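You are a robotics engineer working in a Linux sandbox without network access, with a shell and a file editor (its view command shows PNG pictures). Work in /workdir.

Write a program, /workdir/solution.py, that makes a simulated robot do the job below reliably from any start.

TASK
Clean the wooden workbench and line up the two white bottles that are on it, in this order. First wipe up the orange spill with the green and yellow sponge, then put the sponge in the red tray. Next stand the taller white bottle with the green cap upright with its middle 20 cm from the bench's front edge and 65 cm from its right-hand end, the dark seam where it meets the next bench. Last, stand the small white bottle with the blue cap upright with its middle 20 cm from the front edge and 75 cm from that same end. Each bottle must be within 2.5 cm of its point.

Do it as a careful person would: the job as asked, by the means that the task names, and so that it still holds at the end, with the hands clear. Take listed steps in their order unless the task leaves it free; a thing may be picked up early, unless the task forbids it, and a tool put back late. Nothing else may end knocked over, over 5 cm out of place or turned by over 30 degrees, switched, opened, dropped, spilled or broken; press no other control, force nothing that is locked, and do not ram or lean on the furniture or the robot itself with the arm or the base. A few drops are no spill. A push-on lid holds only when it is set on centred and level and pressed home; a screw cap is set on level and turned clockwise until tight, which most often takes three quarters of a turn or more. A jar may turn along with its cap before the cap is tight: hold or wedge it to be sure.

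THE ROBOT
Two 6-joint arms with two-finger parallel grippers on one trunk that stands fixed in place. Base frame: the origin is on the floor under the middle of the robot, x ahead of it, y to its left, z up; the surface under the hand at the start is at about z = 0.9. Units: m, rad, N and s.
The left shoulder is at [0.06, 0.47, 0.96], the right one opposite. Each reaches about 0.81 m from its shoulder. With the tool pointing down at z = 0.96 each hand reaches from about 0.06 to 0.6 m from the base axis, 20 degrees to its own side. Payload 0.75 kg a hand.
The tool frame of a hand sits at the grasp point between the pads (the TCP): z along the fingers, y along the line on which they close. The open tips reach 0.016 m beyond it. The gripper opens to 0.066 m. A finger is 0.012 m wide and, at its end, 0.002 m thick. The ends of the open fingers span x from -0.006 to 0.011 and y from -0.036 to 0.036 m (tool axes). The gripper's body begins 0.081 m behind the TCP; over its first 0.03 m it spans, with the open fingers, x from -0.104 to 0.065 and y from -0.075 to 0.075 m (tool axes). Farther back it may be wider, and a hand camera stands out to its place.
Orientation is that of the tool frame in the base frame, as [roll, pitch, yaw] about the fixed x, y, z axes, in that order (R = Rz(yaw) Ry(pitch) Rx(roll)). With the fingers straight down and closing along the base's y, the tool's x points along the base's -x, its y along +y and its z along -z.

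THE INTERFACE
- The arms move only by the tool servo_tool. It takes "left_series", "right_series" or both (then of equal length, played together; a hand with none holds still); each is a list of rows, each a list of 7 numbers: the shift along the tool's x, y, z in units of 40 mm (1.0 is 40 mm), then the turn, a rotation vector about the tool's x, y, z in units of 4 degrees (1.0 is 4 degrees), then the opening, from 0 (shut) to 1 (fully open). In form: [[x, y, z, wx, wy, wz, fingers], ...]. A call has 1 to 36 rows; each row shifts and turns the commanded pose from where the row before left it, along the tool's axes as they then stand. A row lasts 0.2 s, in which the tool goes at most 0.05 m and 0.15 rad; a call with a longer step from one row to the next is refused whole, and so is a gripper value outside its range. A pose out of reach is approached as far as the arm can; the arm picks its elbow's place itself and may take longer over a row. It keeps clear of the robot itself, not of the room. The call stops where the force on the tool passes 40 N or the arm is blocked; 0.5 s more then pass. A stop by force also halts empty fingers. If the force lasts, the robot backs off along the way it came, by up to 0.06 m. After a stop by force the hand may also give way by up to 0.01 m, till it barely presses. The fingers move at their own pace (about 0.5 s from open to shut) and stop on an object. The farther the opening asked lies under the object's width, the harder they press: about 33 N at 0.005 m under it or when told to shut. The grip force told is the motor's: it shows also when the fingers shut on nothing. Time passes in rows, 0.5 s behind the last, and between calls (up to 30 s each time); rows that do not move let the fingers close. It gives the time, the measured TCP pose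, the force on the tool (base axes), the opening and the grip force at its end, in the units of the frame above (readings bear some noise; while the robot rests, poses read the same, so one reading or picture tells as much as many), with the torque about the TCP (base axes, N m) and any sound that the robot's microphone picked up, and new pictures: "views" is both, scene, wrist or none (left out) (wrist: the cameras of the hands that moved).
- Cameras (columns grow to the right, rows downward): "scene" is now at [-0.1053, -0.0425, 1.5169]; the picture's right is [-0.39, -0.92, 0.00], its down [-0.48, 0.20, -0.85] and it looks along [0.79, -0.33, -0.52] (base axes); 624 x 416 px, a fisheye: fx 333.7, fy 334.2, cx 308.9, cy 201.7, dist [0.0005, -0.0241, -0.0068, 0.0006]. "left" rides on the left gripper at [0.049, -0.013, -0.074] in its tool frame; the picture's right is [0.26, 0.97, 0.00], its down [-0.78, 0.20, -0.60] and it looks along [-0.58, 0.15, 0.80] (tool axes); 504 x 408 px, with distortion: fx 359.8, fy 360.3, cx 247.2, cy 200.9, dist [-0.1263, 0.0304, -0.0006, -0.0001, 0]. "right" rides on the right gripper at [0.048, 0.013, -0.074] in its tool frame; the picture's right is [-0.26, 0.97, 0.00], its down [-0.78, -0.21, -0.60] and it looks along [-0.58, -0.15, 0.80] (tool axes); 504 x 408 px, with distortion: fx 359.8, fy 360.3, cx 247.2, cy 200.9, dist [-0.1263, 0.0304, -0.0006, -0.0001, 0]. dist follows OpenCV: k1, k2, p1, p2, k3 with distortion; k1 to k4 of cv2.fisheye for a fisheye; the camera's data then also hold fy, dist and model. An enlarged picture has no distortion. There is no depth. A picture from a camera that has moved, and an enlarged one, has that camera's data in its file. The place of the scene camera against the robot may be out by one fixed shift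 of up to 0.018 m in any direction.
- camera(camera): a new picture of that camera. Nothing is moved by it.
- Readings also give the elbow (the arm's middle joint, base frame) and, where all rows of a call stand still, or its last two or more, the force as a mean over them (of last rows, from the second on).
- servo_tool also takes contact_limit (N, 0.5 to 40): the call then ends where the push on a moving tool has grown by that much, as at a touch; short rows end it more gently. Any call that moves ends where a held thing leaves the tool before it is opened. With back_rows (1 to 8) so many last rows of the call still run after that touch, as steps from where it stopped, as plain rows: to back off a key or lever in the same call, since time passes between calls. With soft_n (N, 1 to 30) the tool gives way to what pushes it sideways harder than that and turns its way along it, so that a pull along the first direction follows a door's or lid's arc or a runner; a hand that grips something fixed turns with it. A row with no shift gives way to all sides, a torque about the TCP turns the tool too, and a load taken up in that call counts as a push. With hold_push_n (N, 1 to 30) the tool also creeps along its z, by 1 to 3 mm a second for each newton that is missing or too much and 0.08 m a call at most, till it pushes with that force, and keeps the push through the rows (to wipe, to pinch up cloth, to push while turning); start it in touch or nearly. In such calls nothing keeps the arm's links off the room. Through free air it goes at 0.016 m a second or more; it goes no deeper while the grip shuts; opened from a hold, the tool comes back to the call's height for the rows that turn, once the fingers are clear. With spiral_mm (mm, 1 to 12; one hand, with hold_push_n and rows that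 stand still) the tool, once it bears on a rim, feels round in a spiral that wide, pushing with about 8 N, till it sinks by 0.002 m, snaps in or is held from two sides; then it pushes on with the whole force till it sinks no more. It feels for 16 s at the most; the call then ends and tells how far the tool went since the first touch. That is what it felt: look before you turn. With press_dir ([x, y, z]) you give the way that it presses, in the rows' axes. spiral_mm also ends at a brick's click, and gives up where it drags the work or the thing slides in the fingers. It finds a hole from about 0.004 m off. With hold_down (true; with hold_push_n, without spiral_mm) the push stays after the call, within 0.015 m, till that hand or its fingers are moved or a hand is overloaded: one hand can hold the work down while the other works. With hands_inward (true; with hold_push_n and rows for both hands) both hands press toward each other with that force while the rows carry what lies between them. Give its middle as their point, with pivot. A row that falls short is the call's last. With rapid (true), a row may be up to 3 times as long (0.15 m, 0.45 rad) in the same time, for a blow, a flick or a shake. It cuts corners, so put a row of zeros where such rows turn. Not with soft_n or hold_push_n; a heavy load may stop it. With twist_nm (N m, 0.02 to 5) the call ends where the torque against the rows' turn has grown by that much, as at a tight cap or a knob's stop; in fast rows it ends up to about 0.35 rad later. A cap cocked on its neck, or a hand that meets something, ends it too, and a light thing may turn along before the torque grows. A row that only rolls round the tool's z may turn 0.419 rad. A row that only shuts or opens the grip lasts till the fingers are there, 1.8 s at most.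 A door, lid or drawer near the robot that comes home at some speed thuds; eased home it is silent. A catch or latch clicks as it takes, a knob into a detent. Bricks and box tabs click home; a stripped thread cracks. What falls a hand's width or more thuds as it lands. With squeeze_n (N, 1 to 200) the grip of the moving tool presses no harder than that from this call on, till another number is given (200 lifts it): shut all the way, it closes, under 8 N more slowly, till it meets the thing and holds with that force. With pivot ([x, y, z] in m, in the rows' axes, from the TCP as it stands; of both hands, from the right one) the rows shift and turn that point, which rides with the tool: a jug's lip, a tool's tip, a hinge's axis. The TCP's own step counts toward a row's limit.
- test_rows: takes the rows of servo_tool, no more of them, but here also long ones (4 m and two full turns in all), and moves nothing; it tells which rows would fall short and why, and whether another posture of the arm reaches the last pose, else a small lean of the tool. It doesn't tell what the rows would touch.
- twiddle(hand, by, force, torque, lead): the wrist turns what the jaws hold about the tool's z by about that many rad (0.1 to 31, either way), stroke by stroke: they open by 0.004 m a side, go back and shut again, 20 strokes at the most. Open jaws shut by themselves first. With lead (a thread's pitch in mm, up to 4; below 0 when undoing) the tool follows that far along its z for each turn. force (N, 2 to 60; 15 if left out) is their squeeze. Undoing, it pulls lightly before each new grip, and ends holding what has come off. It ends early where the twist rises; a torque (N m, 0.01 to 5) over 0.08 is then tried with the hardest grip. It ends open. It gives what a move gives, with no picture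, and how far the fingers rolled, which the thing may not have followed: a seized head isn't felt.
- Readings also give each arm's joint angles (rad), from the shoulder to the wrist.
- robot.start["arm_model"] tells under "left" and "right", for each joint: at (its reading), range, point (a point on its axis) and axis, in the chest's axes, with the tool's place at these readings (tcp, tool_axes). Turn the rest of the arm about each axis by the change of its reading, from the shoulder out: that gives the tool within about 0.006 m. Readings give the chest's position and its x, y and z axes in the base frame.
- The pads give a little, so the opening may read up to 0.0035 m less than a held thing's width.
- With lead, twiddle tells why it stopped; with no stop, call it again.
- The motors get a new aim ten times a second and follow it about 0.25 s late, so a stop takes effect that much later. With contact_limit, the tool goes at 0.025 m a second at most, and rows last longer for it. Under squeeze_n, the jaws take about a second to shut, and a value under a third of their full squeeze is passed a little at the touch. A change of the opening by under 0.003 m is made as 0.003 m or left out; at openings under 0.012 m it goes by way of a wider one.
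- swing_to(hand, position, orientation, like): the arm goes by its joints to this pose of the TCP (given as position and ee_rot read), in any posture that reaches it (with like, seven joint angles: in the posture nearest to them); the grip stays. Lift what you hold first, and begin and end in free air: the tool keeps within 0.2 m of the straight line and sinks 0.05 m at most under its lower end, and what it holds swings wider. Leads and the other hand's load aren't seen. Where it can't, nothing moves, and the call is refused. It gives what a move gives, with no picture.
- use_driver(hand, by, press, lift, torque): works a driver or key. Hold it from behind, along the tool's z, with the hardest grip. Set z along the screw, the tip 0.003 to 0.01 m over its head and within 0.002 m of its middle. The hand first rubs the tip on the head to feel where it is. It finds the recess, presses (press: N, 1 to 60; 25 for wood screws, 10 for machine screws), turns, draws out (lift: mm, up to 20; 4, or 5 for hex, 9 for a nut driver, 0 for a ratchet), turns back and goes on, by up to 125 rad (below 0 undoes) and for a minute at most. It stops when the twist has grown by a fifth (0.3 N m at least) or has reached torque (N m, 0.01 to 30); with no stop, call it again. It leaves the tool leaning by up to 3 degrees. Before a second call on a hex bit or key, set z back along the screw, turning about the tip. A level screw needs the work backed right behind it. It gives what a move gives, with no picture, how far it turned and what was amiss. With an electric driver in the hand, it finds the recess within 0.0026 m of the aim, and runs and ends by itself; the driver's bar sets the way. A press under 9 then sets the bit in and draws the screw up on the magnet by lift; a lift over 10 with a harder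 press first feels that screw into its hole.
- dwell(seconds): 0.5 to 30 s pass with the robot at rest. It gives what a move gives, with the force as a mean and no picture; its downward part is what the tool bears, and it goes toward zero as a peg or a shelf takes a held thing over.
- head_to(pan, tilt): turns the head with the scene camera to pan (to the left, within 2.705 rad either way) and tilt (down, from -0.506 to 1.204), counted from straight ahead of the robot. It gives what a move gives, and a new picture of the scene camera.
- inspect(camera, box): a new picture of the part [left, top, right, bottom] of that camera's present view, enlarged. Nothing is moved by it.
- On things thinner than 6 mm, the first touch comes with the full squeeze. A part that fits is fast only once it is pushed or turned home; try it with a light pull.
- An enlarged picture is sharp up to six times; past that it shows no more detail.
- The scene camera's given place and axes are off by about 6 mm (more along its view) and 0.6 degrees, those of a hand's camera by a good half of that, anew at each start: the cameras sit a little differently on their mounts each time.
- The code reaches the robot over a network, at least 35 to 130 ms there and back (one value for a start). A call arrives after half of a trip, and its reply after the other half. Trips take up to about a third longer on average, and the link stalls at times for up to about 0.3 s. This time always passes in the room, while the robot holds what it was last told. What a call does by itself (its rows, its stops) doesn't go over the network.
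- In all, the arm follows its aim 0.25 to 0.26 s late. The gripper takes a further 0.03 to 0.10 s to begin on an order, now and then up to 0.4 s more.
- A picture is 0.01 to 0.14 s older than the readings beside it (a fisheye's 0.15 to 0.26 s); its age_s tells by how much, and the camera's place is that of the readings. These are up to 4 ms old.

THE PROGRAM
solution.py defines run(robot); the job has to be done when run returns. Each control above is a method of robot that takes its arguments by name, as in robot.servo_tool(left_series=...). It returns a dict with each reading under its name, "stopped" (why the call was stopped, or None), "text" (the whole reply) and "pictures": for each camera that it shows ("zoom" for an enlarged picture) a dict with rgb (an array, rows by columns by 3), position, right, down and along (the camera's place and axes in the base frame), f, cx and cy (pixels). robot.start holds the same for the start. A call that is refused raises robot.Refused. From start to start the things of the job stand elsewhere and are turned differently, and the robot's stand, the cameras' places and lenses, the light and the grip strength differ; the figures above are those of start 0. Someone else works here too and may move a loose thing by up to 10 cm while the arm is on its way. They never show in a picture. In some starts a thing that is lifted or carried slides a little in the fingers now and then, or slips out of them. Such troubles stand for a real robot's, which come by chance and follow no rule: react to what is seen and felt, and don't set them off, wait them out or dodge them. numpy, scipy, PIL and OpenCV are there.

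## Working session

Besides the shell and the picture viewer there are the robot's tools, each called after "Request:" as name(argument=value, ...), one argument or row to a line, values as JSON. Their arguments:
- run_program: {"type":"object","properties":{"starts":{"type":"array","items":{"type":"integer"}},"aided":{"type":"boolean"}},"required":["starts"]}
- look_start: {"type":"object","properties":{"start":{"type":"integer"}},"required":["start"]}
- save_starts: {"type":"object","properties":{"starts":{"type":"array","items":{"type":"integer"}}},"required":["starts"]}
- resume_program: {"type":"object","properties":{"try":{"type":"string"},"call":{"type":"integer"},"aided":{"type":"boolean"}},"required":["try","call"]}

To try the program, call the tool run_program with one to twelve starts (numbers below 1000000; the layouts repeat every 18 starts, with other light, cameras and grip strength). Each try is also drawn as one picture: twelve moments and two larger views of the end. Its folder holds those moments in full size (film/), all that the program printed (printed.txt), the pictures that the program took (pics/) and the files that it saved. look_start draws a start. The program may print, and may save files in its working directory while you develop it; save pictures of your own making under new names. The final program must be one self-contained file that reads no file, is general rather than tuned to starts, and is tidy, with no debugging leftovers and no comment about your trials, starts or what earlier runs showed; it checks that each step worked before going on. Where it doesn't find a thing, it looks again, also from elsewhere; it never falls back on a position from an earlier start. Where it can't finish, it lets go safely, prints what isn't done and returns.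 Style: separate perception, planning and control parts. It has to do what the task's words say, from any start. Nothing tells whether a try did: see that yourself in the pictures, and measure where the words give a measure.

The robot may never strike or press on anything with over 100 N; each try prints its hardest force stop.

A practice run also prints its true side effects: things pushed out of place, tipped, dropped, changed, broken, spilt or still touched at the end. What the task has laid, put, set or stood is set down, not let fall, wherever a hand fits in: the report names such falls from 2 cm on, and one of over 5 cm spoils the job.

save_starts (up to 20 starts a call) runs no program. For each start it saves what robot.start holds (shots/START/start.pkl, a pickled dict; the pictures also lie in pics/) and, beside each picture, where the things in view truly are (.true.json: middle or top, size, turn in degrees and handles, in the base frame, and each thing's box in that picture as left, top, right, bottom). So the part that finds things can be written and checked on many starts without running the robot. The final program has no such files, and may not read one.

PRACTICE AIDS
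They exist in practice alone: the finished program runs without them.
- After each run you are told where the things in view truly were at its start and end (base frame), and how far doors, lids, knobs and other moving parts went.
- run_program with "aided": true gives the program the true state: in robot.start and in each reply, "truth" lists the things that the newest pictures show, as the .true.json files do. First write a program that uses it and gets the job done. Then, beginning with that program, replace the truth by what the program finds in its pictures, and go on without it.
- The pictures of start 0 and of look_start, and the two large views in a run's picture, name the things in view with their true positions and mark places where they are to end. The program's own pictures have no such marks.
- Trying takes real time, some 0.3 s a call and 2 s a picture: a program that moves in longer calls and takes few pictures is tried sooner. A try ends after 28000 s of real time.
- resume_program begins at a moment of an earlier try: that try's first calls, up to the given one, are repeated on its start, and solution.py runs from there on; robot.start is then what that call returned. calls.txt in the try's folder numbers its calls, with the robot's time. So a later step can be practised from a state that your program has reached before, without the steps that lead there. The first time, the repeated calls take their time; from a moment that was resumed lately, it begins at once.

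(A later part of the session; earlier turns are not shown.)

```bash
cd /workdir && ls -la . src dev runs && cat src/a_geometry.py
```

```text
.:
total 72
drwxr-xr-x  9 agent agent  4096 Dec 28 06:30 .
drwxr-xr-x 22 root  root   4096 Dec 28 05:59 ..
drwxr-xr-x  2 agent agent  4096 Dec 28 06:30 __pycache__
drwxr-xr-x  2 agent agent  4096 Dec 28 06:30 dev
drwxr-xr-x  2 agent agent  4096 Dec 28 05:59 pics
drwxr-xr-x 12 agent agent  4096 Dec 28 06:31 runs
drwxr-xr-x 20 agent agent  4096 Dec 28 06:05 shots
-rw-r--r--  1 agent agent 34077 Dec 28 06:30 solution.py
drwxr-xr-x  2 agent agent  4096 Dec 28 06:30 src
drwxr-xr-x  3 agent agent  4096 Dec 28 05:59 start0

dev:
total 8408
drwxr-xr-x 2 agent agent    4096 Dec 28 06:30 .
drwxr-xr-x 9 agent agent    4096 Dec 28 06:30 ..
-rwxr-xr-x 1 agent agent      90 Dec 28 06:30 build.sh
-rw-r--r-- 1 agent agent    1624 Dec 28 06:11 common.py
-rw-r--r-- 1 agent agent   25877 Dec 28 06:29 core.py
-rw-r--r-- 1 agent agent    2296 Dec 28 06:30 exp.py
-rw-r--r-- 1 agent agent    4021 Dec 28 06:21 exp2.py
-rw-r--r-- 1 agent agent    4813 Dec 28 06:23 fitdeck.py
-rw-r--r-- 1 agent agent     504 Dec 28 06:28 load.py
-rw-r--r-- 1 agent agent 2414939 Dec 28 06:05 m0.png
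-rw-r--r-- 1 agent agent 2389246 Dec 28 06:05 m1.png
-rw-r--r-- 1 agent agent 2402948 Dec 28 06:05 m2.png
-rw-r--r-- 1 agent agent     612 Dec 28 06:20 mont.py
-rw-r--r-- 1 agent agent    1744 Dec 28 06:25 t1.py
-rw-r--r-- 1 agent agent    1335 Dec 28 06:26 t2.py
-rw-r--r-- 1 agent agent     989 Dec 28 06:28 t3.py
-rw-r--r-- 1 agent agent    1289 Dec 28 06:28 t4.py
-rw-r--r-- 1 agent agent    3232 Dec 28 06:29 t5.py
-rw-r--r-- 1 agent agent 1301468 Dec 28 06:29 v.png
-rw-r--r-- 1 agent agent    2351 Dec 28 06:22 view.py

runs:
total 48
drwxr-xr-x 12 agent agent 4096 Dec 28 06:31 .
drwxr-xr-x  9 agent agent 4096 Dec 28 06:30 ..
drwxr-xr-x  3 agent agent 4096 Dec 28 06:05 002_start1
drwxr-xr-x  4 agent agent 4096 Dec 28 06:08 003_start0
drwxr-xr-x  4 agent agent 4096 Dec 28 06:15 004_start0
drwxr-xr-x  4 agent agent 4096 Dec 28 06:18 005_start0
drwxr-xr-x  4 agent agent 4096 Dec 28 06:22 006_start1
drwxr-xr-x  4 agent agent 4096 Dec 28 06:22 006_start12
drwxr-xr-x  4 agent agent 4096 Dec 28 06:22 006_start2
drwxr-xr-x  4 agent agent 4096 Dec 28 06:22 006_start3
drwxr-xr-x  4 agent agent 4096 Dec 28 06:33 007_start0
drwxr-xr-x  4 agent agent 4096 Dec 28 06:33 007_start4

src:
total 44
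drwxr-xr-x 2 agent agent  4096 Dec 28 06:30 .
drwxr-xr-x 9 agent agent  4096 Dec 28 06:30 ..
-rw-r--r-- 1 agent agent  6814 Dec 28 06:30 a_geometry.py
-rw-r--r-- 1 agent agent 21585 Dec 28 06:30 b_perception.py
-rw-r--r-- 1 agent agent  3382 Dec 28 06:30 d_control.py
"""Wipe up the spill, put the sponge in the red tray and line up the two white bottles.

The file has five parts: geometry, perception, planning, control and the job itself.
Lengths are in metres, angles in radians, and poses in the robot's base frame.
"""
from dataclasses import dataclass, replace
from functools import cached_property
from itertools import product

import cv2
import numpy as np
from scipy import ndimage
from scipy.optimize import least_squares
from scipy.spatial import cKDTree
from scipy.spatial.transform import Rotation

BENCH_Z = 0.9
UP = np.array([0.0, 0.0, 1.0])


class Setback(Exception):
    """A step did not work out; it may be tried again after a new look."""


# ======================================================================================
# Geometry: poses and the shapes of the things
# ======================================================================================

def unit(vectors):
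    return vectors / np.maximum(np.linalg.norm(vectors, axis=-1, keepdims=True), 1e-9)


def turn(rotation_vector):
    return Rotation.from_rotvec(rotation_vector).as_matrix()


def heading_of(vector):
    return np.arctan2(vector[1], vector[0])


def level_direction(heading):
    return np.array([np.cos(heading), np.sin(heading), 0.0])


def wrapped(angle):
    return (angle + np.pi) % (2 * np.pi) - np.pi


@dataclass(frozen=True, eq=False)
class Pose:
    position: np.ndarray
    axes: np.ndarray

    @staticmethod
    def level(position, heading=0.0):
        return Pose(np.asarray(position, float), turn(heading * UP))

    @staticmethod
    def motion(rotation_vector, shift, pivot):
        """The motion that turns about the pivot and then shifts."""
        axes = turn(rotation_vector)
        return Pose(pivot - axes @ pivot + shift, axes)

    def __matmul__(self, other):
        return Pose(self.apply(other.position), self.axes @ other.axes)

    def apply(self, points):
        return np.asarray(points, float) @ self.axes.T + self.position

    def inverse(self):
        return Pose(-self.axes.T @ self.position, self.axes.T)

    def shifted(self, shift):
        return Pose(self.position + shift, self.axes)

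    def rotation_to(self, other):
        return Rotation.from_matrix(other.axes @ self.axes.T).as_rotvec()

    def distance_to(self, other):
        return np.linalg.norm(other.position - self.position)

    def steps_to(self, other, length, angle):
        """Evenly spaced poses up to the other one, none further apart than given."""
        shift, rotation = other.position - self.position, self.rotation_to(other)
        count = int(np.ceil(max(np.linalg.norm(shift) / length, np.linalg.norm(rotation) / angle, 1)))
        return [Pose(self.position + shift * t, turn(rotation * t) @ self.axes)
                for t in np.arange(1, count + 1) / count]

    @property
    def lean(self):
        """The angle between the pose's z axis and the vertical."""
        return np.arccos(np.clip(self.axes[2, 2], -1, 1))


IDENTITY = Pose.level((0, 0, 0))


def lathe(profile, count=32):
    """Rings of points about the z axis, one for each (radius, height)."""
    angles = np.linspace(0, 2 * np.pi, count, endpoint=False)
    return np.array([(r * np.cos(a), r * np.sin(a), z) for r, z in profile for a in angles])


def slab(length, width, corner, heights):
    """Rounded rectangles of points, one at each height."""
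    points = []
    for quarter, (sx, sy) in enumerate(((1, 1), (-1, 1), (-1, -1), (1, -1))):
        for a in (quarter + np.linspace(0, 1, 5)) * np.pi / 2:
            x = sx * (length / 2 - corner) + corner * np.cos(a)
            y = sy * (width / 2 - corner) + corner * np.sin(a)
            points += [(x, y, z) for z in heights]
    return np.array(points)


def box_skin(low, high, spacing, lid=True):
    """Points all over the faces of a box."""
    ticks = [np.linspace(a, b, int(np.ceil((b - a) / spacing)) + 1) for a, b in zip(low, high)]
    points = np.stack(np.meshgrid(*ticks), -1).reshape(-1, 3)
    at_high = np.isclose(points, high)
    at_high[:, 2] &= lid
    return points[(np.isclose(points, low) | at_high).any(axis=1)]


@dataclass(frozen=True, eq=False)
class Bottle:
    """A white bottle with a coloured cap. Its frame is at the foot, with z toward the cap."""
    name: str
    colour: str
    body: tuple
    cap: tuple
    grip_height: float

    @property
    def radius(self):
        return max(r for r, _ in self.body)

    @property
    def width(self):
        return 2 * self.radius

    @property
    def height(self):
        return self.cap[-1][1]

    def radius_at(self, height):
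        radii, heights = np.transpose(self.body + self.cap)
        return np.interp(height, heights, radii)

    @cached_property
    def skin(self):
        heights = np.linspace(0, self.height, int(self.height / 0.007))
        return lathe(zip(self.radius_at(heights), heights), 16)

    def parts(self, colours):
        """The convex parts, each with the mask of the colours that it can have."""
        own = colours.mask(self.colour)
        return [(lathe(self.cap), own), (lathe(self.body), own | colours.mask("white"))]


class Sponge:
    """The frame is at the middle, with x along the length and z toward the green face."""
    name = "sponge"
    length, width, height = 0.095, 0.065, 0.032
    corner = np.array([length, width, height]) / 2
    skin = box_skin(-corner, corner, 0.008)
    green_layer = np.vstack([slab(length, width, 0.008, (0.009, 0.015)),
                             slab(length - 0.002, width - 0.002, 0.007, (0.016,))])
    whole = slab(length, width, 0.008, (-0.015, 0.015))

    def parts(self, colours):
        return [(self.green_layer, colours.mask("green"))]


class Tray:
    """The frame is under the middle, with x along the length."""
    name = "red tray"
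    length, width, height, floor = 0.16, 0.13, 0.045, 0.003
    skin = np.vstack([box_skin((-0.08, -0.065, 0), (0.08, 0.065, 0.045), 0.006, lid=False),
                      box_skin((-0.074, -0.059, 0), (0.074, 0.059, 0.045), 0.006, lid=False)])
    whole = np.vstack([slab(length, width, 0.008, (0.041, 0.045)),
                       slab(length - 0.005, width - 0.005, 0.008, (0.0,))])

    def parts(self, colours):
        return [(self.whole, colours.mask("red"))]


SPONGE, TRAY = Sponge(), Tray()
TALL_BOTTLE = Bottle("tall bottle", "green",
                     ((0.022, 0), (0.024, 0.003), (0.024, 0.087), (0.022, 0.092), (0.009, 0.104)),
                     ((0.011, 0.106), (0.003, 0.13)), grip_height=0.07)
SMALL_BOTTLE = Bottle("small bottle", "blue",
                      ((0.0145, 0), (0.016, 0.002), (0.016, 0.059), (0.0145, 0.063), (0.009, 0.071)),
                      ((0.011, 0.073), (0.003, 0.09)), grip_height=0.045)
BOTTLES = (TALL_BOTTLE, SMALL_BOTTLE)
```

```bash
cd /workdir && cat src/b_perception.py
```

```text
# ======================================================================================
# Perception: pictures, colours and fitting shapes to them
# ======================================================================================

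WOOD_RGB = np.array([0.70, 0.565, 0.36])
WOOD_HUE = 36.2


class Colours:
    """The colour classes of a picture, white-balanced on the bench's wood."""

    def __init__(self, rgb):
        image = cv2.GaussianBlur(rgb.astype(np.float32) / 255, (0, 0), 0.8)
        hue, saturation, value = cv2.split(cv2.cvtColor(image, cv2.COLOR_RGB2HSV))
        wood = (abs(hue - WOOD_HUE) < 9) & (abs(saturation - 0.48) < 0.17) & (value > 0.35)
        if wood.mean() > 0.02:
            image *= (WOOD_RGB / np.median(image[wood], axis=0)).astype(np.float32)
        self.hue, self.saturation, self.value = cv2.split(cv2.cvtColor(image, cv2.COLOR_RGB2HSV))

    def mask(self, name):
        hue, saturation, value = self.hue, self.saturation, self.value
        if name == "dark":
            return value < 0.25
        if name == "white":
            return (saturation < 0.3) & (value > 0.42)
        middle, spread, least_saturation, least_value = {
            "green": (128, 50, 0.25, 0.10), "blue": (220, 28, 0.35, 0.15), "red": (357, 17, 0.5, 0.16),
            "yellow": (58, 13, 0.4, 0.35), "wood": (WOOD_HUE, 10, 0.3, 0.28)}[name]
        return ((abs((hue - middle + 180) % 360 - 180) < spread)
                & (saturation > least_saturation) & (value > least_value))


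class View:
    """A picture with its lens and the pose of its camera (x right, y down, z along)."""

    def __init__(self, picture, camera=None):
        self.rgb = np.ascontiguousarray(picture["rgb"])
        axes = np.transpose([picture["right"], picture["down"], picture["along"]])
        self.camera = camera or Pose(np.array(picture["position"], float),
                                     Rotation.from_matrix(axes).as_matrix())
        self.focal = np.array([picture["f"], picture.get("fy", picture["f"])], float)
        self.centre = np.array([picture["cx"], picture["cy"]], float)
        self.size = np.array(self.rgb.shape[1::-1])
        self.lens, self.distortion = picture.get("model"), picture.get("dist")

    @cached_property
    def colours(self):
        return Colours(self.rgb)

    def _distorted(self, r):
        k = self.distortion
        if self.lens == "fisheye":
            a = np.arctan(r)
            return a * (1 + k[0] * a**2 + k[1] * a**4 + k[2] * a**6 + k[3] * a**8)
        if self.lens == "radial":
            return r * (1 + k[0] * r**2 + k[1] * r**4 + k[4] * r**6)
        return r

    def _flat(self, points):
        local = (np.asarray(points, float) - self.camera.position) @ self.camera.axes
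        return local[..., :2] / np.maximum(local[..., 2:], 0.005)

    def project(self, points):
        flat = self._flat(points)
        radius = np.linalg.norm(flat, axis=-1, keepdims=True)
        return unit(flat) * self._distorted(radius) * self.focal + self.centre

    def rays(self, pixels):
        bent = (np.asarray(pixels, float) - self.centre) / self.focal
        radius = np.linalg.norm(bent, axis=-1, keepdims=True)
        table = np.tan(np.linspace(0, 1.25, 2000))
        flat = unit(bent) * np.interp(radius, self._distorted(table), table)
        return unit(np.concatenate([flat, np.ones_like(radius)], -1) @ self.camera.axes.T)

    def on_level(self, pixels, z):
        return meet_level(self.camera.position, self.rays(pixels), z)

    def sample(self, image, points):
        """The image's values where the points show; NaN outside the picture."""
        return sample_pixels(image, self.project(points))

    def outline(self, solid, spacing=0.0015):
        """Points along the outline of a convex solid, and their outward normals in the picture."""
        corners = solid[cv2.convexHull(self._flat(solid).astype(np.float32), returnPoints=False)[:, 0]]
        edges = np.roll(corners, -1, axis=0) - corners
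        lengths = np.maximum(np.linalg.norm(edges, axis=1), 1e-9)
        ends = np.cumsum(lengths)
        along = np.arange(spacing / 2, ends[-1], spacing)
        index = np.searchsorted(ends, along)
        points = corners[index] + edges[index] * (1 - (ends[index] - along) / lengths[index])[:, None]
        tangents = unit(self.project(points + 1e-4 * unit(edges[index])) - self.project(points))
        return points, np.stack([tangents[:, 1], -tangents[:, 0]], axis=1)

    def silhouette(self, solid):
        mask = np.zeros(self.rgb.shape[:2], np.uint8)
        pixels = np.clip(self.project(self.outline(solid, 0.003)[0]), -2000, 3000)
        cv2.fillPoly(mask, [np.round(pixels * 8).astype(np.int32)], 1, shift=3)
        return mask > 0


def meet_level(origin, rays, z):
    return origin + rays * (z - origin[2]) / rays[..., 2:]


def sample_pixels(image, pixels):
    if image.ndim == 3:
        return np.stack([sample_pixels(image[..., c], pixels) for c in range(image.shape[2])], -1)
    return ndimage.map_coordinates(image.astype(np.float32), [pixels[..., 1], pixels[..., 0]],
                                   order=1, cval=np.nan)


def morph(mask, operation, size):
    kernel = cv2.getStructuringElement(cv2.MORPH_ELLIPSE, (size, size))
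    return cv2.morphologyEx(mask.astype(np.uint8), operation, kernel) > 0


def blobs(mask, least_area):
    count, labels, stats, _ = cv2.connectedComponentsWithStats(mask.astype(np.uint8))
    return [labels == i for i in range(1, count) if stats[i, cv2.CC_STAT_AREA] >= least_area]


def pixels_of(mask):
    return np.argwhere(mask)[:, ::-1].astype(float)


def overlap(a, b):
    return (a & b).sum() / max((a | b).sum(), 1)


def match_edges(view, solid, image, reach):
    """Pairs points of a solid's outline with the nearest places where the image falls from 1 to 0.

    Returns the points, their normals, the matched pixels, and how many points were in sight.
    """
    points, normals = view.outline(solid)
    pixels = view.project(points)
    offsets = np.arange(-reach - 3, reach + 4)
    profiles = sample_pixels(image, pixels[:, None] + offsets[:, None] * normals[:, None])
    fall = ndimage.correlate1d(profiles, np.array([1, 1, 1, 0, -1, -1, -1]) / 3, axis=1)[:, 3:-3]
    in_sight = np.isfinite(fall[:, reach])
    fall = np.nan_to_num(fall)
    peak = (fall * (1 - 0.4 * abs(offsets[3:-3]) / reach)).argmax(axis=1)
    rows = np.flatnonzero(in_sight & (fall[np.arange(len(peak)), peak] > 0.6))
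    window = np.nan_to_num(profiles[rows[:, None], peak[rows, None] + np.arange(7)])
    offset = offsets[3:-3][peak[rows]] + window.sum(axis=1) - 3.5
    return points[rows], normals[rows], pixels[rows] + offset[:, None] * normals[rows], in_sight.sum()


def fit_pose(view, parts, pose, pivot, turn_spread, shift_spread, reaches=(12, 6, 3, 3), hidden=None):
    """Moves a thing till its outline lies on the colour edges in the view.

    The spreads say how far it may be expected to turn about the pivot and to shift, by axis.
    Returns the pose and the share of the visible outline that has an edge under it.
    """
    spread = np.concatenate([np.broadcast_to(turn_spread, 3), np.broadcast_to(shift_spread, 3)])
    images = [cv2.GaussianBlur(mask.astype(np.float32), (0, 0), 0.6) for _, mask in parts]
    if hidden is not None:
        images = [np.where(hidden, np.nan, image) for image in images]
    state, support = np.zeros(6), 0.0

    def moved(x):
        return Pose.motion(x[:3] * spread[:3], x[3:] * spread[3:], pivot) @ pose

    for reach in reaches:
        now = moved(state)
        found = [match_edges(view, now.apply(solid), image, reach) for (solid, _), image in zip(parts, images)]
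        points, normals, targets = (np.vstack([f[i] for f in found]) for i in range(3))
        if len(points) < 15:
            return now, 0.0
        points = now.inverse().apply(points)
        softness, weight = max(1.0, reach / 3), np.sqrt(min(1.0, 40 / len(points)))

        def misfit(x):
            return ((view.project(moved(x).apply(points)) - targets) * normals).sum(axis=1)

        def residuals(x):
            error = misfit(x) / softness
            return np.concatenate([weight * softness * np.sign(error) * np.sqrt(np.log1p(error**2)), x])

        state = least_squares(residuals, state, diff_step=None, method="lm", max_nfev=150).x
        support = (abs(misfit(state)) < 2.5).sum() / sum(f[3] for f in found)
    return moved(state), support


# ---- Straight edges: the robot's deck and the bench -------------------------------------

DECK_Z, DECK_BACK, DECK_FRONT, DECK_SIDE = 0.8828, -0.2325, 0.1549, 0.5583


def colour_step(strip):
    return np.linalg.norm(ndimage.gaussian_filter1d(strip, 1.5, axis=1, order=1), axis=2)


def rising_step(strip):
    return ndimage.gaussian_filter1d(strip, 3, axis=1, order=1).clip(0)


def dark_line(strip):
    smooth = ndimage.gaussian_filter1d(strip, 1.5, axis=1)
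    return (np.minimum(np.roll(smooth, 9, axis=1), np.roll(smooth, -9, axis=1)) - smooth).clip(0)


def trace_line(view, image, start, end, across, reach, respond, most_slant=0.05):
    """Points on the strongest straight feature within reach of a level line, a millimetre at a time.

    Returns None if no feature runs along a good part of the line.
    """
    start, end, across = np.array([start, end, across], float)
    length, step, slack = np.linalg.norm(end - start), 0.001, 4
    along, offsets = np.linspace(0, 1, int(length / 0.004)), np.arange(-reach, reach, step)
    points = start + along[:, None, None] * (end - start) + offsets[:, None] * across
    response = np.nan_to_num(respond(view.sample(image, points)))
    capped = np.minimum(response, np.percentile(response.max(axis=1), 50))

    def sheared(slant):
        return np.round(slant * length * (along - 0.5) / step).astype(int)

    def sums(slant):
        columns = np.arange(len(offsets)) + sheared(slant)[:, None]
        return np.take_along_axis(capped, columns.clip(0, len(offsets) - 1), axis=1).sum(axis=0)

    slant = max(np.arange(-most_slant, most_slant, 0.002), key=lambda s: sums(s).max())
    found, strengths = [], []
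    for row, column in enumerate(sums(slant).argmax() + sheared(slant)):
        if slack <= column < len(offsets) - slack:
            peak = column - slack + response[row, column - slack:column + slack + 1].argmax()
            if abs(peak - column) < slack:
                before, top, after = response[row, peak - 1:peak + 2]
                fraction = 0.5 * (before - after) / min(before - 2 * top + after, -1e-9)
                found.append(points[row, peak] + fraction * step * across)
                strengths.append(top)
    if len(found) < 0.25 * len(along):
        return None
    return np.array(found)[np.array(strengths) > 0.3 * np.percentile(strengths, 80)]


def calibrate_on_deck(view):
    """The head camera's true pose, from the outline of the robot's own deck; None if that fails."""
    given, spread = view.camera, np.array([0.012] * 3 + [0.014] * 3)
    back, front, side = DECK_BACK + 0.02, DECK_FRONT - 0.01, DECK_SIDE - 0.02
    edges = [((back, DECK_SIDE), (front, DECK_SIDE), 1), ((back, -DECK_SIDE), (front, -DECK_SIDE), 1),
             ((DECK_BACK, -side), (DECK_BACK, side), 0), ((DECK_FRONT, -side), (DECK_FRONT, side), 0)]
    state = np.zeros(6)

    def camera(x):
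        return Pose.motion(x[:3] * spread[:3], x[3:] * spread[3:], given.position) @ given

    def misfits(x, sightings):
        pose = camera(x)
        return [meet_level(pose.position, rays @ pose.axes.T, DECK_Z)[:, axis] - value
                for rays, axis, value in sightings]

    for count, reach in ((3, 0.06), (4, 0.012)):
        sightings = []
        for start, end, axis in edges[:count]:
            points = trace_line(view, view.rgb, (*start, DECK_Z), (*end, DECK_Z), np.eye(3)[axis],
                                reach, colour_step)
            if points is None:
                return None
            sightings.append((unit(points - view.camera.position) @ view.camera.axes, axis, start[axis]))
        state = least_squares(
            lambda x: np.concatenate([m * 1000 * np.sqrt(20 / len(m)) for m in misfits(x, sightings)] + [0.5 * x]),
            state, loss="soft_l1", f_scale=0.4).x
        view.camera = camera(state)
    worst = max(np.median(abs(m)) for m in misfits(state, sightings))
    return view.camera if worst < 0.0015 and abs(state).max() < 4 else None


def line_through(points):
    """The middle and the direction of a level line through points, ignoring strays."""
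    dx, dy, x, y = cv2.fitLine(points[:, :2].astype(np.float32) * 1000, cv2.DIST_HUBER, 1.0, 0.01, 1e-4).ravel()
    return np.array([x / 1000, y / 1000, BENCH_Z]), np.array([dx, dy, 0.0])


def find_bench_front(view):
    """A pose on the line where the bench's wood ends toward the robot: x inward, y to the left."""
    points = trace_line(view, view.colours.mask("wood"), (0.28, -0.5, BENCH_Z), (0.28, 0.4, BENCH_Z),
                        (1, 0, 0), 0.14, rising_step, most_slant=0.15)
    if points is None or len(points) < 100:
        return None
    middle, direction = line_through(points)
    return Pose.level(middle, heading_of(direction * np.sign(direction[1])) - np.pi / 2)


def find_bench_corner(view, front):
    """The top's front right corner (x inward, y to the left), where the seam bends down the front face."""
    inward, left = front.axes[:, 0], front.axes[:, 1]
    start = front.position + (-0.72 - front.position[1]) * left + 0.04 * inward
    value = view.colours.value
    points = trace_line(view, value, start, start + 0.25 * inward, left, 0.27, dark_line, most_slant=0.03)
    if points is None or len(points) < 40:
        return None
    seam = front.inverse().apply(points)[:, 1]
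    seam = np.polyval(np.polyfit(front.inverse().apply(points)[:, 0], seam, 1), 0.02)
    insets, depths = np.arange(-0.02, 0.07, 0.001), np.arange(0.003, 0.022, 0.002)
    face = front.apply([[(inset, seam, -depth) for inset in insets] for depth in depths])
    darkness = np.nan_to_num(dark_line(view.sample(value, face))).mean(axis=0)
    if darkness.max() < 0.08:
        return None
    return front @ Pose.level((insets[darkness.argmax()], seam + 0.0035, 0))


# ---- The things, seen from the head ----------------------------------------------------------

FLAT_TURNS, FLAT_SHIFTS = (1e-4, 1e-4, 0.3), (0.02, 0.02, 1e-5)


def within_work_area(points):
    return (points[..., 0] > 0.17) & (points[..., 0] < 0.72) & (abs(points[..., 1]) < 0.58)


def axes_along(direction):
    """Axes with z along the direction and y level."""
    if abs(direction[2]) > 0.999:
        return np.eye(3)
    sideways = unit(np.cross(UP, direction))
    return np.stack([np.cross(sideways, direction), sideways, direction], axis=1)


def bottle_likeness(view, bottle, feet, directions):
    """How well bottles with these feet and axes would match the view's colours, from 0 to 1."""
    own, white = view.colours.mask(bottle.colour), view.colours.mask("white")
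    sideways = unit(np.cross(directions, feet - view.camera.position))

    def share(mask, heights, sides, margin=0.0):
        marks = np.array([(h, s * (bottle.radius_at(h) + margin)) for h in heights for s in sides])
        points = feet[:, None] + marks[:, :1] * directions[:, None] + marks[:, 1:] * sideways[:, None]
        seen = view.sample(mask, points)
        return (np.nansum(seen, axis=1) + 0.25) / (np.isfinite(seen).sum(axis=1) + 0.5)

    cap = np.linspace(bottle.cap[0][1] + 0.002, bottle.height - 0.004, 3)
    shoulder = bottle.body[2][1]
    trunk = np.linspace(0.004, shoulder, 6)
    return (share(own, cap, (-0.5, 0, 0.5)) * share(own | white, trunk, (-0.75, 0, 0.75))
            * share(white, (shoulder - 0.004, shoulder), (-0.75, 0.75))
            * (1 - 0.7 * share(own, cap, (-1, 1), 0.005)) * (1 - 0.7 * share(own | white, trunk, (-1, 1), 0.005)))


def find_bottle(view, bottle):
    """The pose of a standing or lying bottle, or None."""
    pixels = pixels_of(view.colours.mask(bottle.colour))
    pixels = pixels[(pixels % 2 == 0).all(axis=1)]
    cap_height = (bottle.cap[0][1] + bottle.height) / 2
    best = (0.0, None)
    for direction in [UP] + [level_direction(a) for a in np.radians(np.arange(0, 360, 10))]:
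        standing = direction is UP
        caps = view.on_level(pixels, BENCH_Z + (cap_height if standing else bottle.radius))
        feet = caps[within_work_area(caps)] - cap_height * direction
        shoulders = view.sample(view.colours.mask("white"), feet + bottle.body[2][1] * direction)
        feet = feet if standing else feet[shoulders > 0.5]
        if len(feet):
            likeness = bottle_likeness(view, bottle, feet, np.tile(direction, (len(feet), 1)))
            score = likeness.max() * (1.0 if standing else 0.85)
            if score > best[0]:
                best = (score, Pose(feet[likeness.argmax()], axes_along(direction)))
    score, pose = best
    if score < 0.3:
        return None
    return fit_pose(view, bottle.parts(view.colours), pose, pose.position, FLAT_TURNS, FLAT_SHIFTS, (5, 3, 3))[0]


def find_flat_thing(view, thing, mask, frame_z, middle_z):
    """The best match of a level thing to a blob of the mask, with its overlap."""
    parts = thing.parts(view.colours)
    solid = parts[0][0]
    best = (0.0, None)
    for blob in blobs(morph(mask, cv2.MORPH_OPEN, 5), 200):
        middle = view.on_level(pixels_of(blob).mean(axis=0), middle_z)
        guesses = [Pose.level((*middle[:2], frame_z), a) for a in np.radians(np.arange(0, 180, 15))]
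        overlaps = [overlap(view.silhouette(guess.apply(solid)), blob) for guess in guesses]
        if within_work_area(middle) and max(overlaps) > 0.35:
            pose = guesses[np.argmax(overlaps)]
            pose = fit_pose(view, parts, pose, pose.position, FLAT_TURNS, FLAT_SHIFTS)[0]
            best = max(best, (overlap(view.silhouette(pose.apply(solid)), blob), pose), key=lambda b: b[0])
    return best


def find_tray(view):
    match, pose = find_flat_thing(view, TRAY, view.colours.mask("red"), BENCH_Z, BENCH_Z + 0.025)
    return pose if match > 0.5 else None


def find_sponge(view, covered):
    match, pose = find_flat_thing(view, SPONGE, view.colours.mask("green") & ~covered,
                                  BENCH_Z + SPONGE.height / 2, BENCH_Z + SPONGE.height)
    return pose if match > 0.55 else None


def silhouettes(view, places, margin):
    covered = np.zeros(view.rgb.shape[:2], bool)
    for thing, pose in places.items():
        covered |= view.silhouette(pose.apply(thing.skin))
    return morph(covered, cv2.MORPH_DILATE, 2 * margin + 1)


def find_things(view):
    """The poses of those of the job's things that the view shows."""
    places = {bottle: find_bottle(view, bottle) for bottle in BOTTLES}
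    places = {thing: pose for thing, pose in places.items() if pose}
    places.update({SPONGE: find_sponge(view, silhouettes(view, places, 2)), TRAY: find_tray(view)})
    return {thing: pose for thing, pose in places.items() if pose}


# ---- The things, seen from a hand ------------------------------------------------------------

FULL_GAP = 0.066


def finger_solid(side, gap, base=-0.02):
    """A finger from its tip back to z = base, in the tool frame."""
    share = (0.016 - base) / 0.036
    ends = [(0.016, -0.0012, 0.0085, 0.001),
            (base, -0.0012 - 0.0066 * share, 0.0085 + 0.0083 * share, 0.001 + 0.0125 * share)]
    return np.array([(x, side * (gap / 2 + y), z) for z, x0, x1, thickness in ends
                     for x in (x0, x1) for y in (0, thickness)])


def calibrate_on_fingers(view, gap):
    """The hand camera's true pose in the tool frame, from a view given in that frame; or None."""
    parts = [(finger_solid(side, gap), view.colours.mask("dark")) for side in (-1, 1)]
    seen, support = fit_pose(view, parts, IDENTITY, view.camera.position, 0.005, 0.004, (30, 15, 6, 3, 3))
    return seen.inverse() @ view.camera if support > 0.45 else None


def finger_mask(view, hand, gap):
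    fingers = [view.silhouette(hand.apply(finger_solid(side, gap, base=-0.04))) for side in (-1, 1)]
    return morph(fingers[0] | fingers[1], cv2.MORPH_DILATE, 7)


def search_near(view, parts, pose, hidden, reach=0.03):
    """Shifts a thing by up to reach to where it best covers its colours."""
    marks = []
    for solid, mask in parts:
        points, _ = view.outline(pose.apply(solid), 0.004)
        outward = unit(points - points.mean(axis=0))
        image = np.where(hidden, np.nan, mask)
        marks += [(image, points - 0.003 * outward, 1), (image, points + 0.004 * outward, -1)]
    ticks = np.arange(-reach, reach + 0.001, 0.003)
    shifts = np.array(list(product(ticks, ticks, (-0.012, 0, 0.012)))) @ view.camera.axes.T
    scores = -0.1 * np.linalg.norm(shifts, axis=1) / reach
    for image, points, sign in marks:
        seen = view.sample(image, points + shifts[:, None])
        scores += sign * (np.nansum(seen, axis=1) + 2) / (np.isfinite(seen).sum(axis=1) + 4) / len(parts)
    return pose.shifted(shifts[scores.argmax()])


def sight_from_hand(view, thing, expected, hand, gap, search=True):
    """Where a hand's camera sees a thing that should be near the expected pose; or None."""
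    parts, hidden = thing.parts(view.colours), finger_mask(view, hand, gap)
    guess = search_near(view, parts, expected, hidden) if search else expected
    seen, support = fit_pose(view, parts, guess, guess.position, 0.05, 0.008, (24, 16, 8, 4, 3), hidden)
    return (seen if support > 0.45 else None), support
```

```bash
cd /workdir && cat src/d_control.py dev/exp.py dev/build.sh dev/load.py dev/mont.py
```

```text
# ======================================================================================
# Control: the head and the arms
# ======================================================================================

SHIFT_UNIT, TURN_UNIT, MOST_ROWS = 0.04, np.radians(4), 36


class Arm:
    """Moves one hand. Its poses are the motors' readings, corrected by what its camera has seen."""

    def __init__(self, robot, side):
        self.robot, self.side = robot, side
        self.reading = robot.start
        self.opening = 1.0
        self.correction = IDENTITY
        self.camera_mount = None

    def _read(self, name):
        return self.reading[f"{self.side}_{name}"]

    @property
    def motor_pose(self):
        return Pose(np.array(self._read("position"), float),
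                    Rotation.from_euler("xyz", self._read("ee_rot")).as_matrix())

    @property
    def pose(self):
        return self.motor_pose @ self.correction

    @property
    def gap(self):
        return self._read("finger_gap")

    def _servo(self, rows, **options):
        """Plays rows; returns why they were stopped, or None."""
        for first in range(0, len(rows), MOST_ROWS):
            series = [[float(value) for value in row] for row in rows[first:first + MOST_ROWS]]
            self.reading = self.robot.servo_tool(**{f"{self.side}_series": series}, **options)
            if self.reading["stopped"]:
                return self.reading["stopped"]
        return None

    def follow(self, waypoints, step=0.03, turn_step=0.12, **options):
        """Goes through the waypoints once; returns why it was stopped, or None."""
        rows, last = [], self.motor_pose
        for waypoint in waypoints:
            for pose in last.steps_to(waypoint @ self.correction.inverse(), step, turn_step):
                change = last.inverse() @ pose
                rotation = Rotation.from_matrix(change.axes).as_rotvec()
                rows.append([*change.position / SHIFT_UNIT, *rotation / TURN_UNIT, self.opening])
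                last = pose
        return self._servo(rows, **options)

    def move(self, waypoints, step=0.03, tolerance=0.004):
        """Goes through the waypoints in free air and settles on the last one."""
        for _ in range(3):
            stopped = self.follow(waypoints, step)
            if stopped:
                raise Setback(f"the {self.side} hand was stopped: {stopped}")
            waypoints = waypoints[-1:]
            if self.pose.distance_to(waypoints[0]) < tolerance:
                break

    def set_fingers(self, opening, **options):
        self.opening = opening
        self._servo([[0] * 6 + [opening]] * 2, **options)

    def view(self):
        """A picture from the hand's camera, placed by the calibrated mount."""
        picture = self.robot.camera(camera=self.side)["pictures"][self.side]
        view = View(picture)
        view.camera = self.motor_pose.inverse() @ view.camera
        if self.camera_mount is None and self.gap > FULL_GAP - 0.002:
            self.camera_mount = calibrate_on_fingers(view, self.gap)
        view.camera = self.pose @ (self.camera_mount or view.camera)
        return view

    def correct(self, seen, true):
        """Takes into account that a thing at the true pose was seen at another."""
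        self.correction = self.motor_pose.inverse() @ true @ seen.inverse() @ self.pose

import pickle
def tool(p,az,tilt): return Pose(np.array(p,float),Rotation.from_euler('ZY',[az,-tilt]).as_matrix()@np.diag([-1.,1,-1]))
def zoom_box(view,points):
    px=view.project(points); lo=np.clip(px.min(0),0,view.size-1); hi=np.clip(px.max(0),0,view.size-1)
    return [int(v) for v in (*lo,*hi)]
def say(a,tag): print(tag,np.round(a.pose.position,4),'F',a._read('force'),'gap',a.gap,a._read('grip_force'),a.reading['stopped'])
def tr(a):
    t=[t for t in a.reading.get('truth',[]) if t['name']=='sponge']
    if t: print('    truth',t[0]['centre'],t[0]['top_z'],t[0]['corners'][0])
def run(robot):
    np.set_printoptions(precision=4,suppress=True,linewidth=170)
    L,R=Arm(robot,'left'),Arm(robot,'right')
    R.follow([tool([0.27,-0.52,1.15],0,0)]); L.follow([tool([0.27,0.45,1.15],0,0)])
    v=View(robot.head_to(pan=-0.1,tilt=1.14)['pictures']['scene']); cam=calibrate_on_deck(v)
    z=View(robot.inspect(camera='scene',box=zoom_box(v,[(x,y,0.9) for x in(0.19,0.68) for y in (-0.5,0,0.45)]))['pictures']['zoom'],cam)
    P=find_things(z); sp=P[SPONGE]; print({k.name:p.position for k,p in P.items()})
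    az0=heading_of(sp.position-[0.06,-0.47,0]); az=heading_of(sp.axes[:,0]); az=az0+(az-az0+np.pi/2)%np.pi-np.pi/2
    g=tool(sp.position+[0,0,0.008],az,np.radians(25))
    def back(d): return g.shifted(-d*g.axes[:,2])
    def look(search=True):
        w=R.view(); seen,sup=sight_from_hand(w,SPONGE,sp,R.pose,R.gap,search)
        if seen is None: print('not seen',sup); return
        R.correct(seen,sp); rel=g.inverse()@R.pose
        print('look sup %.2f'%sup,'corr',R.correction.position*1000,np.degrees(IDENTITY.rotation_to(R.correction)),'rel',rel.position*1000,np.degrees(IDENTITY.rotation_to(rel)))
    R.move([back(0.12).shifted(0.03*UP),back(0.09)]); look()
    R.move([back(0.055)]); look()
    R.move([back(0.035)],tolerance=0.001); look()
    R.move([back(0.033)],tolerance=0.001); look(); say(R,'above'); tr(R)
    for d in (0.026,0.019,0.012,0.006,0):
        R.follow([back(d)],step=0.004); say(R,'in %.3f'%d); tr(R)
    look(False)
    R.set_fingers(0); say(R,'shut'); tr(R); R.view()
    R.move([g.shifted(0.04*UP)]); say(R,'lifted'); tr(R); R.view()
    robot.inspect(camera='scene',box=zoom_box(v,sp.position+0.1*np.array(list(product((-1,1),(-1,1),(0,1))))))
#!/bin/bash
cd /workdir; cat src/*.py $@ > solution.py; python3 -m py_compile solution.py
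import glob,sys,pickle,json,time
sys.path.insert(0,'/workdir/dev')
src=''.join(open(f).read() for f in sorted(glob.glob('/workdir/src/*.py')))
open('/workdir/dev/core.py','w').write(src)
from core import *
import core
np.set_printoptions(precision=4,suppress=True,linewidth=170)
def draw(v,im,solid,col=(0,0,255),s=1):
    for p in v.project(v.outline(solid)[0]):
        if np.abs(p).max()<3000: cv2.circle(im,(int((p[0]+.5)*s),int((p[1]+.5)*s)),0,col,-1)
def truthd(T): return {t['name']:t for t in T}
import sys,cv2,numpy as np
# usage: mont.py cols height files...
cols=int(sys.argv[1]); h=int(sys.argv[2]); ims=[]
for f in sys.argv[3:]:
    im=cv2.imread(f); im=cv2.resize(im,(int(im.shape[1]*h/im.shape[0]),h),interpolation=cv2.INTER_AREA)
    cv2.putText(im,f.split('/')[-1][:-4] if 'pics' in f or 'film/' in f else f[-24:-4],(4,14),0,0.45,(0,255,255),1); ims.append(im)
w=max(i.shape[1] for i in ims); ims=[np.pad(i,((0,0),(0,w-i.shape[1]),(0,0))) for i in ims]
while len(ims)%cols: ims.append(ims[0]*0)
cv2.imwrite('/workdir/dev/v.png',np.vstack([np.hstack(ims[i:i+cols]) for i in range(0,len(ims),cols)]))
```

View /workdir/start0/pics/000_scene.png

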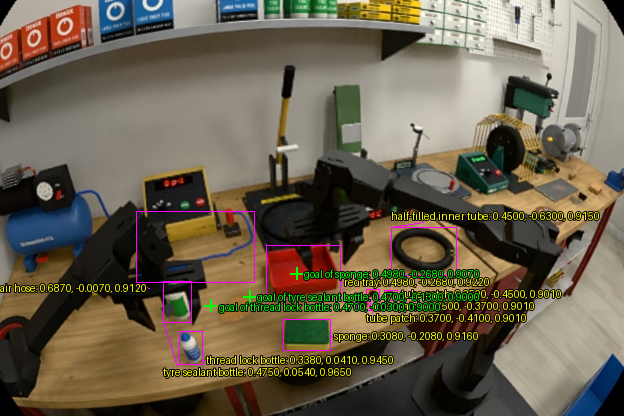

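```bash
cd /workdir && ls runs/007_start0 runs/007_start0/pics runs/006_start1 && cat runs/007_start0/printed.txt && cat shots/0/*.true.json | head -120; cat dev/t3.py; nproc
```

```text
runs/006_start1:
calls.txt
film
film.png
log.pkl
pics
printed.txt
solution.py

runs/007_start0:
calls.txt
film
film.png
pics
printed.txt
solution.py

runs/007_start0/pics:
000_left.json
000_left.png
000_right.json
000_right.png
000_scene.json
000_scene.png
004_scene.json
004_scene.png
005_zoom.json
005_zoom.png
009_right.json
009_right.png
011_right.json
011_right.png
013_right.json
013_right.png
017_right.json
017_right.png
024_right.json
024_right.png
027_right.json
027_right.png
030_right.json
030_right.png
031_zoom.json
031_zoom.png
{'tall bottle': array([0.483 , 0.0522, 0.9   ]), 'small bottle': array([0.3448, 0.0393, 0.9   ]), 'sponge': array([ 0.3127, -0.2099,  0.916 ]), 'red tray': array([ 0.5085, -0.2728,  0.9   ])}
look sup 1.00 corr [-1.2501 -2.6587 -1.634 ] [ 2.1943 -0.247  -1.2781] rel [ -1.1301  -3.1667 -90.5346] [ 2.6144 -0.2269 -1.4332]
look sup 1.00 corr [-0.4282 -2.3492 -1.3166] [ 2.4079 -0.6194 -1.4697] rel [  0.172    2.3542 -54.6597] [ 0.1144 -0.2914 -0.1532]
look sup 1.00 corr [-0.6579 -2.3302 -0.8655] [ 2.455  -0.7273 -1.7427] rel [  0.1476   0.5198 -34.9699] [-0.1962  0.0397 -0.0492]
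look sup 0.98 corr [-0.558  -2.3899 -1.3806] [ 2.2876 -0.7159 -1.669 ] rel [  2.2528   1.3314 -31.0138] [-0.3748  0.4512  0.032 ]
above [ 0.3055 -0.2233  0.9512] F [1.7, 0.3, -1.9] gap 0.0659 0.1 None
    truth [0.308, -0.208, 0.916] 0.932 [0.263, -0.238, 0.929]
in 0.026 [ 0.3081 -0.2217  0.9511] F [-3.5, -3.9, 4.4] gap 0.0659 0.1 None
    truth [0.308, -0.208, 0.916] 0.932 [0.263, -0.238, 0.903]
in 0.019 [ 0.3108 -0.2153  0.9431] F [0.4, -2.8, 6.4] gap 0.0659 0.1 None
    truth [0.309, -0.206, 0.917] 0.937 [0.263, -0.234, 0.917]
in 0.012 [ 0.3107 -0.2139  0.9376] F [0.5, -0.6, 9.3] gap 0.0659 0.1 None
    truth [0.308, -0.205, 0.919] 0.941 [0.26, -0.229, 0.928]
in 0.006 [ 0.3114 -0.2109  0.9298] F [0.1, 0.6, 10.1] gap 0.0659 0.0 None
    truth [0.306, -0.204, 0.923] 0.952 [0.256, -0.223, 0.924]
in 0.000 [ 0.3135 -0.2108  0.9226] F [1.9, 0.8, 7.3] gap 0.0659 0.1 None
    truth [0.308, -0.194, 0.933] 0.965 [0.282, -0.236, 0.951]
not seen 0.0
shut [ 0.3126 -0.2101  0.9212] F [1.6, -0.4, 7.0] gap 0.0097 32.4 None
    truth [0.313, -0.196, 0.933] 0.967 [0.283, -0.234, 0.912]
lifted [ 0.3132 -0.2107  0.9645] F [0.4, 0.1, -10.7] gap 0.0095 32.5 None
    truth [0.315, -0.197, 0.976] 1.01 [0.284, -0.234, 0.956]
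from load import *
for d in sorted(glob.glob('runs/006_*')):
    L=pickle.load(open(d+'/log.pkl','rb')); H=[r for n,r in L if n=='head'][0]; T=truthd(H['truth'])
    t=time.time(); v=View(H['pictures']['scene']); g=v.camera; cam=calibrate_on_deck(v)
    print(d,(cam.position-g.position)*1000,np.degrees(g.rotation_to(cam)),round(time.time()-t,2))
    Z=[View(r['pictures']['zoom'],cam) for n,r in L if n=='zoom']
    f=find_bench_front(v); c=find_bench_corner(Z[2],f); top=T['tyre bench top']['top']
    print('  corner err',(c.position-[top[0]-0.148,top[1]-0.75,0.9])*1000,np.degrees(heading_of(c.axes[:,0])), 'front',f.position)
    for z in [v]+Z[:2]:
        t=time.time(); P=find_things(z)
        print('  ',[(k.name,np.round((p.position[:2]-T[{'tall bottle':'tyre sealant bottle','small bottle':'thread lock bottle'}.get(k.name,k.name)]['centre'][:2])*1000,1).tolist(),int(np.degrees(heading_of(p.axes[:,0]))),int(np.degrees(p.lean))) for k,p in P.items()],round(time.time()-t,2))
2cat: 'shots/0/*.true.json': No such file or directory
```

```bash
cd /workdir && P=runs/007_start0/pics && python3 dev/mont.py 3 416 $P/004_scene.png $P/005_zoom.png $P/009_right.png $P/013_right.png $P/024_right.png $P/030_right.png; find shots/0 -type f; cat shots/0/pics/*scene.true.json | python3 -c "
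import json,sys
for t in json.load(sys.stdin): print(t)
" | cut -c1-400; cat runs/007_start0/calls.txt | cut -c1-200 | head -12
```

```text
shots/0/start.pkl
shots/0/pics/000_scene.png
shots/0/pics/000_left.json
shots/0/pics/000_left.png
shots/0/pics/000_scene.json
shots/0/pics/000_scene.true.json
shots/0/pics/000_right.true.json
shots/0/pics/000_right.png
shots/0/pics/000_left.true.json
shots/0/pics/000_right.json
time_s
things
1 2.6 s servo_tool
2 6.0 s servo_tool
3 7.5 s head_to
4 7.7 s inspect
5 12.0 s servo_tool
6 12.8 s servo_tool
7 12.9 s camera
8 14.1 s servo_tool
9 14.2 s camera
10 15.0 s servo_tool
11 15.1 s camera
12 16.0 s servo_tool
```

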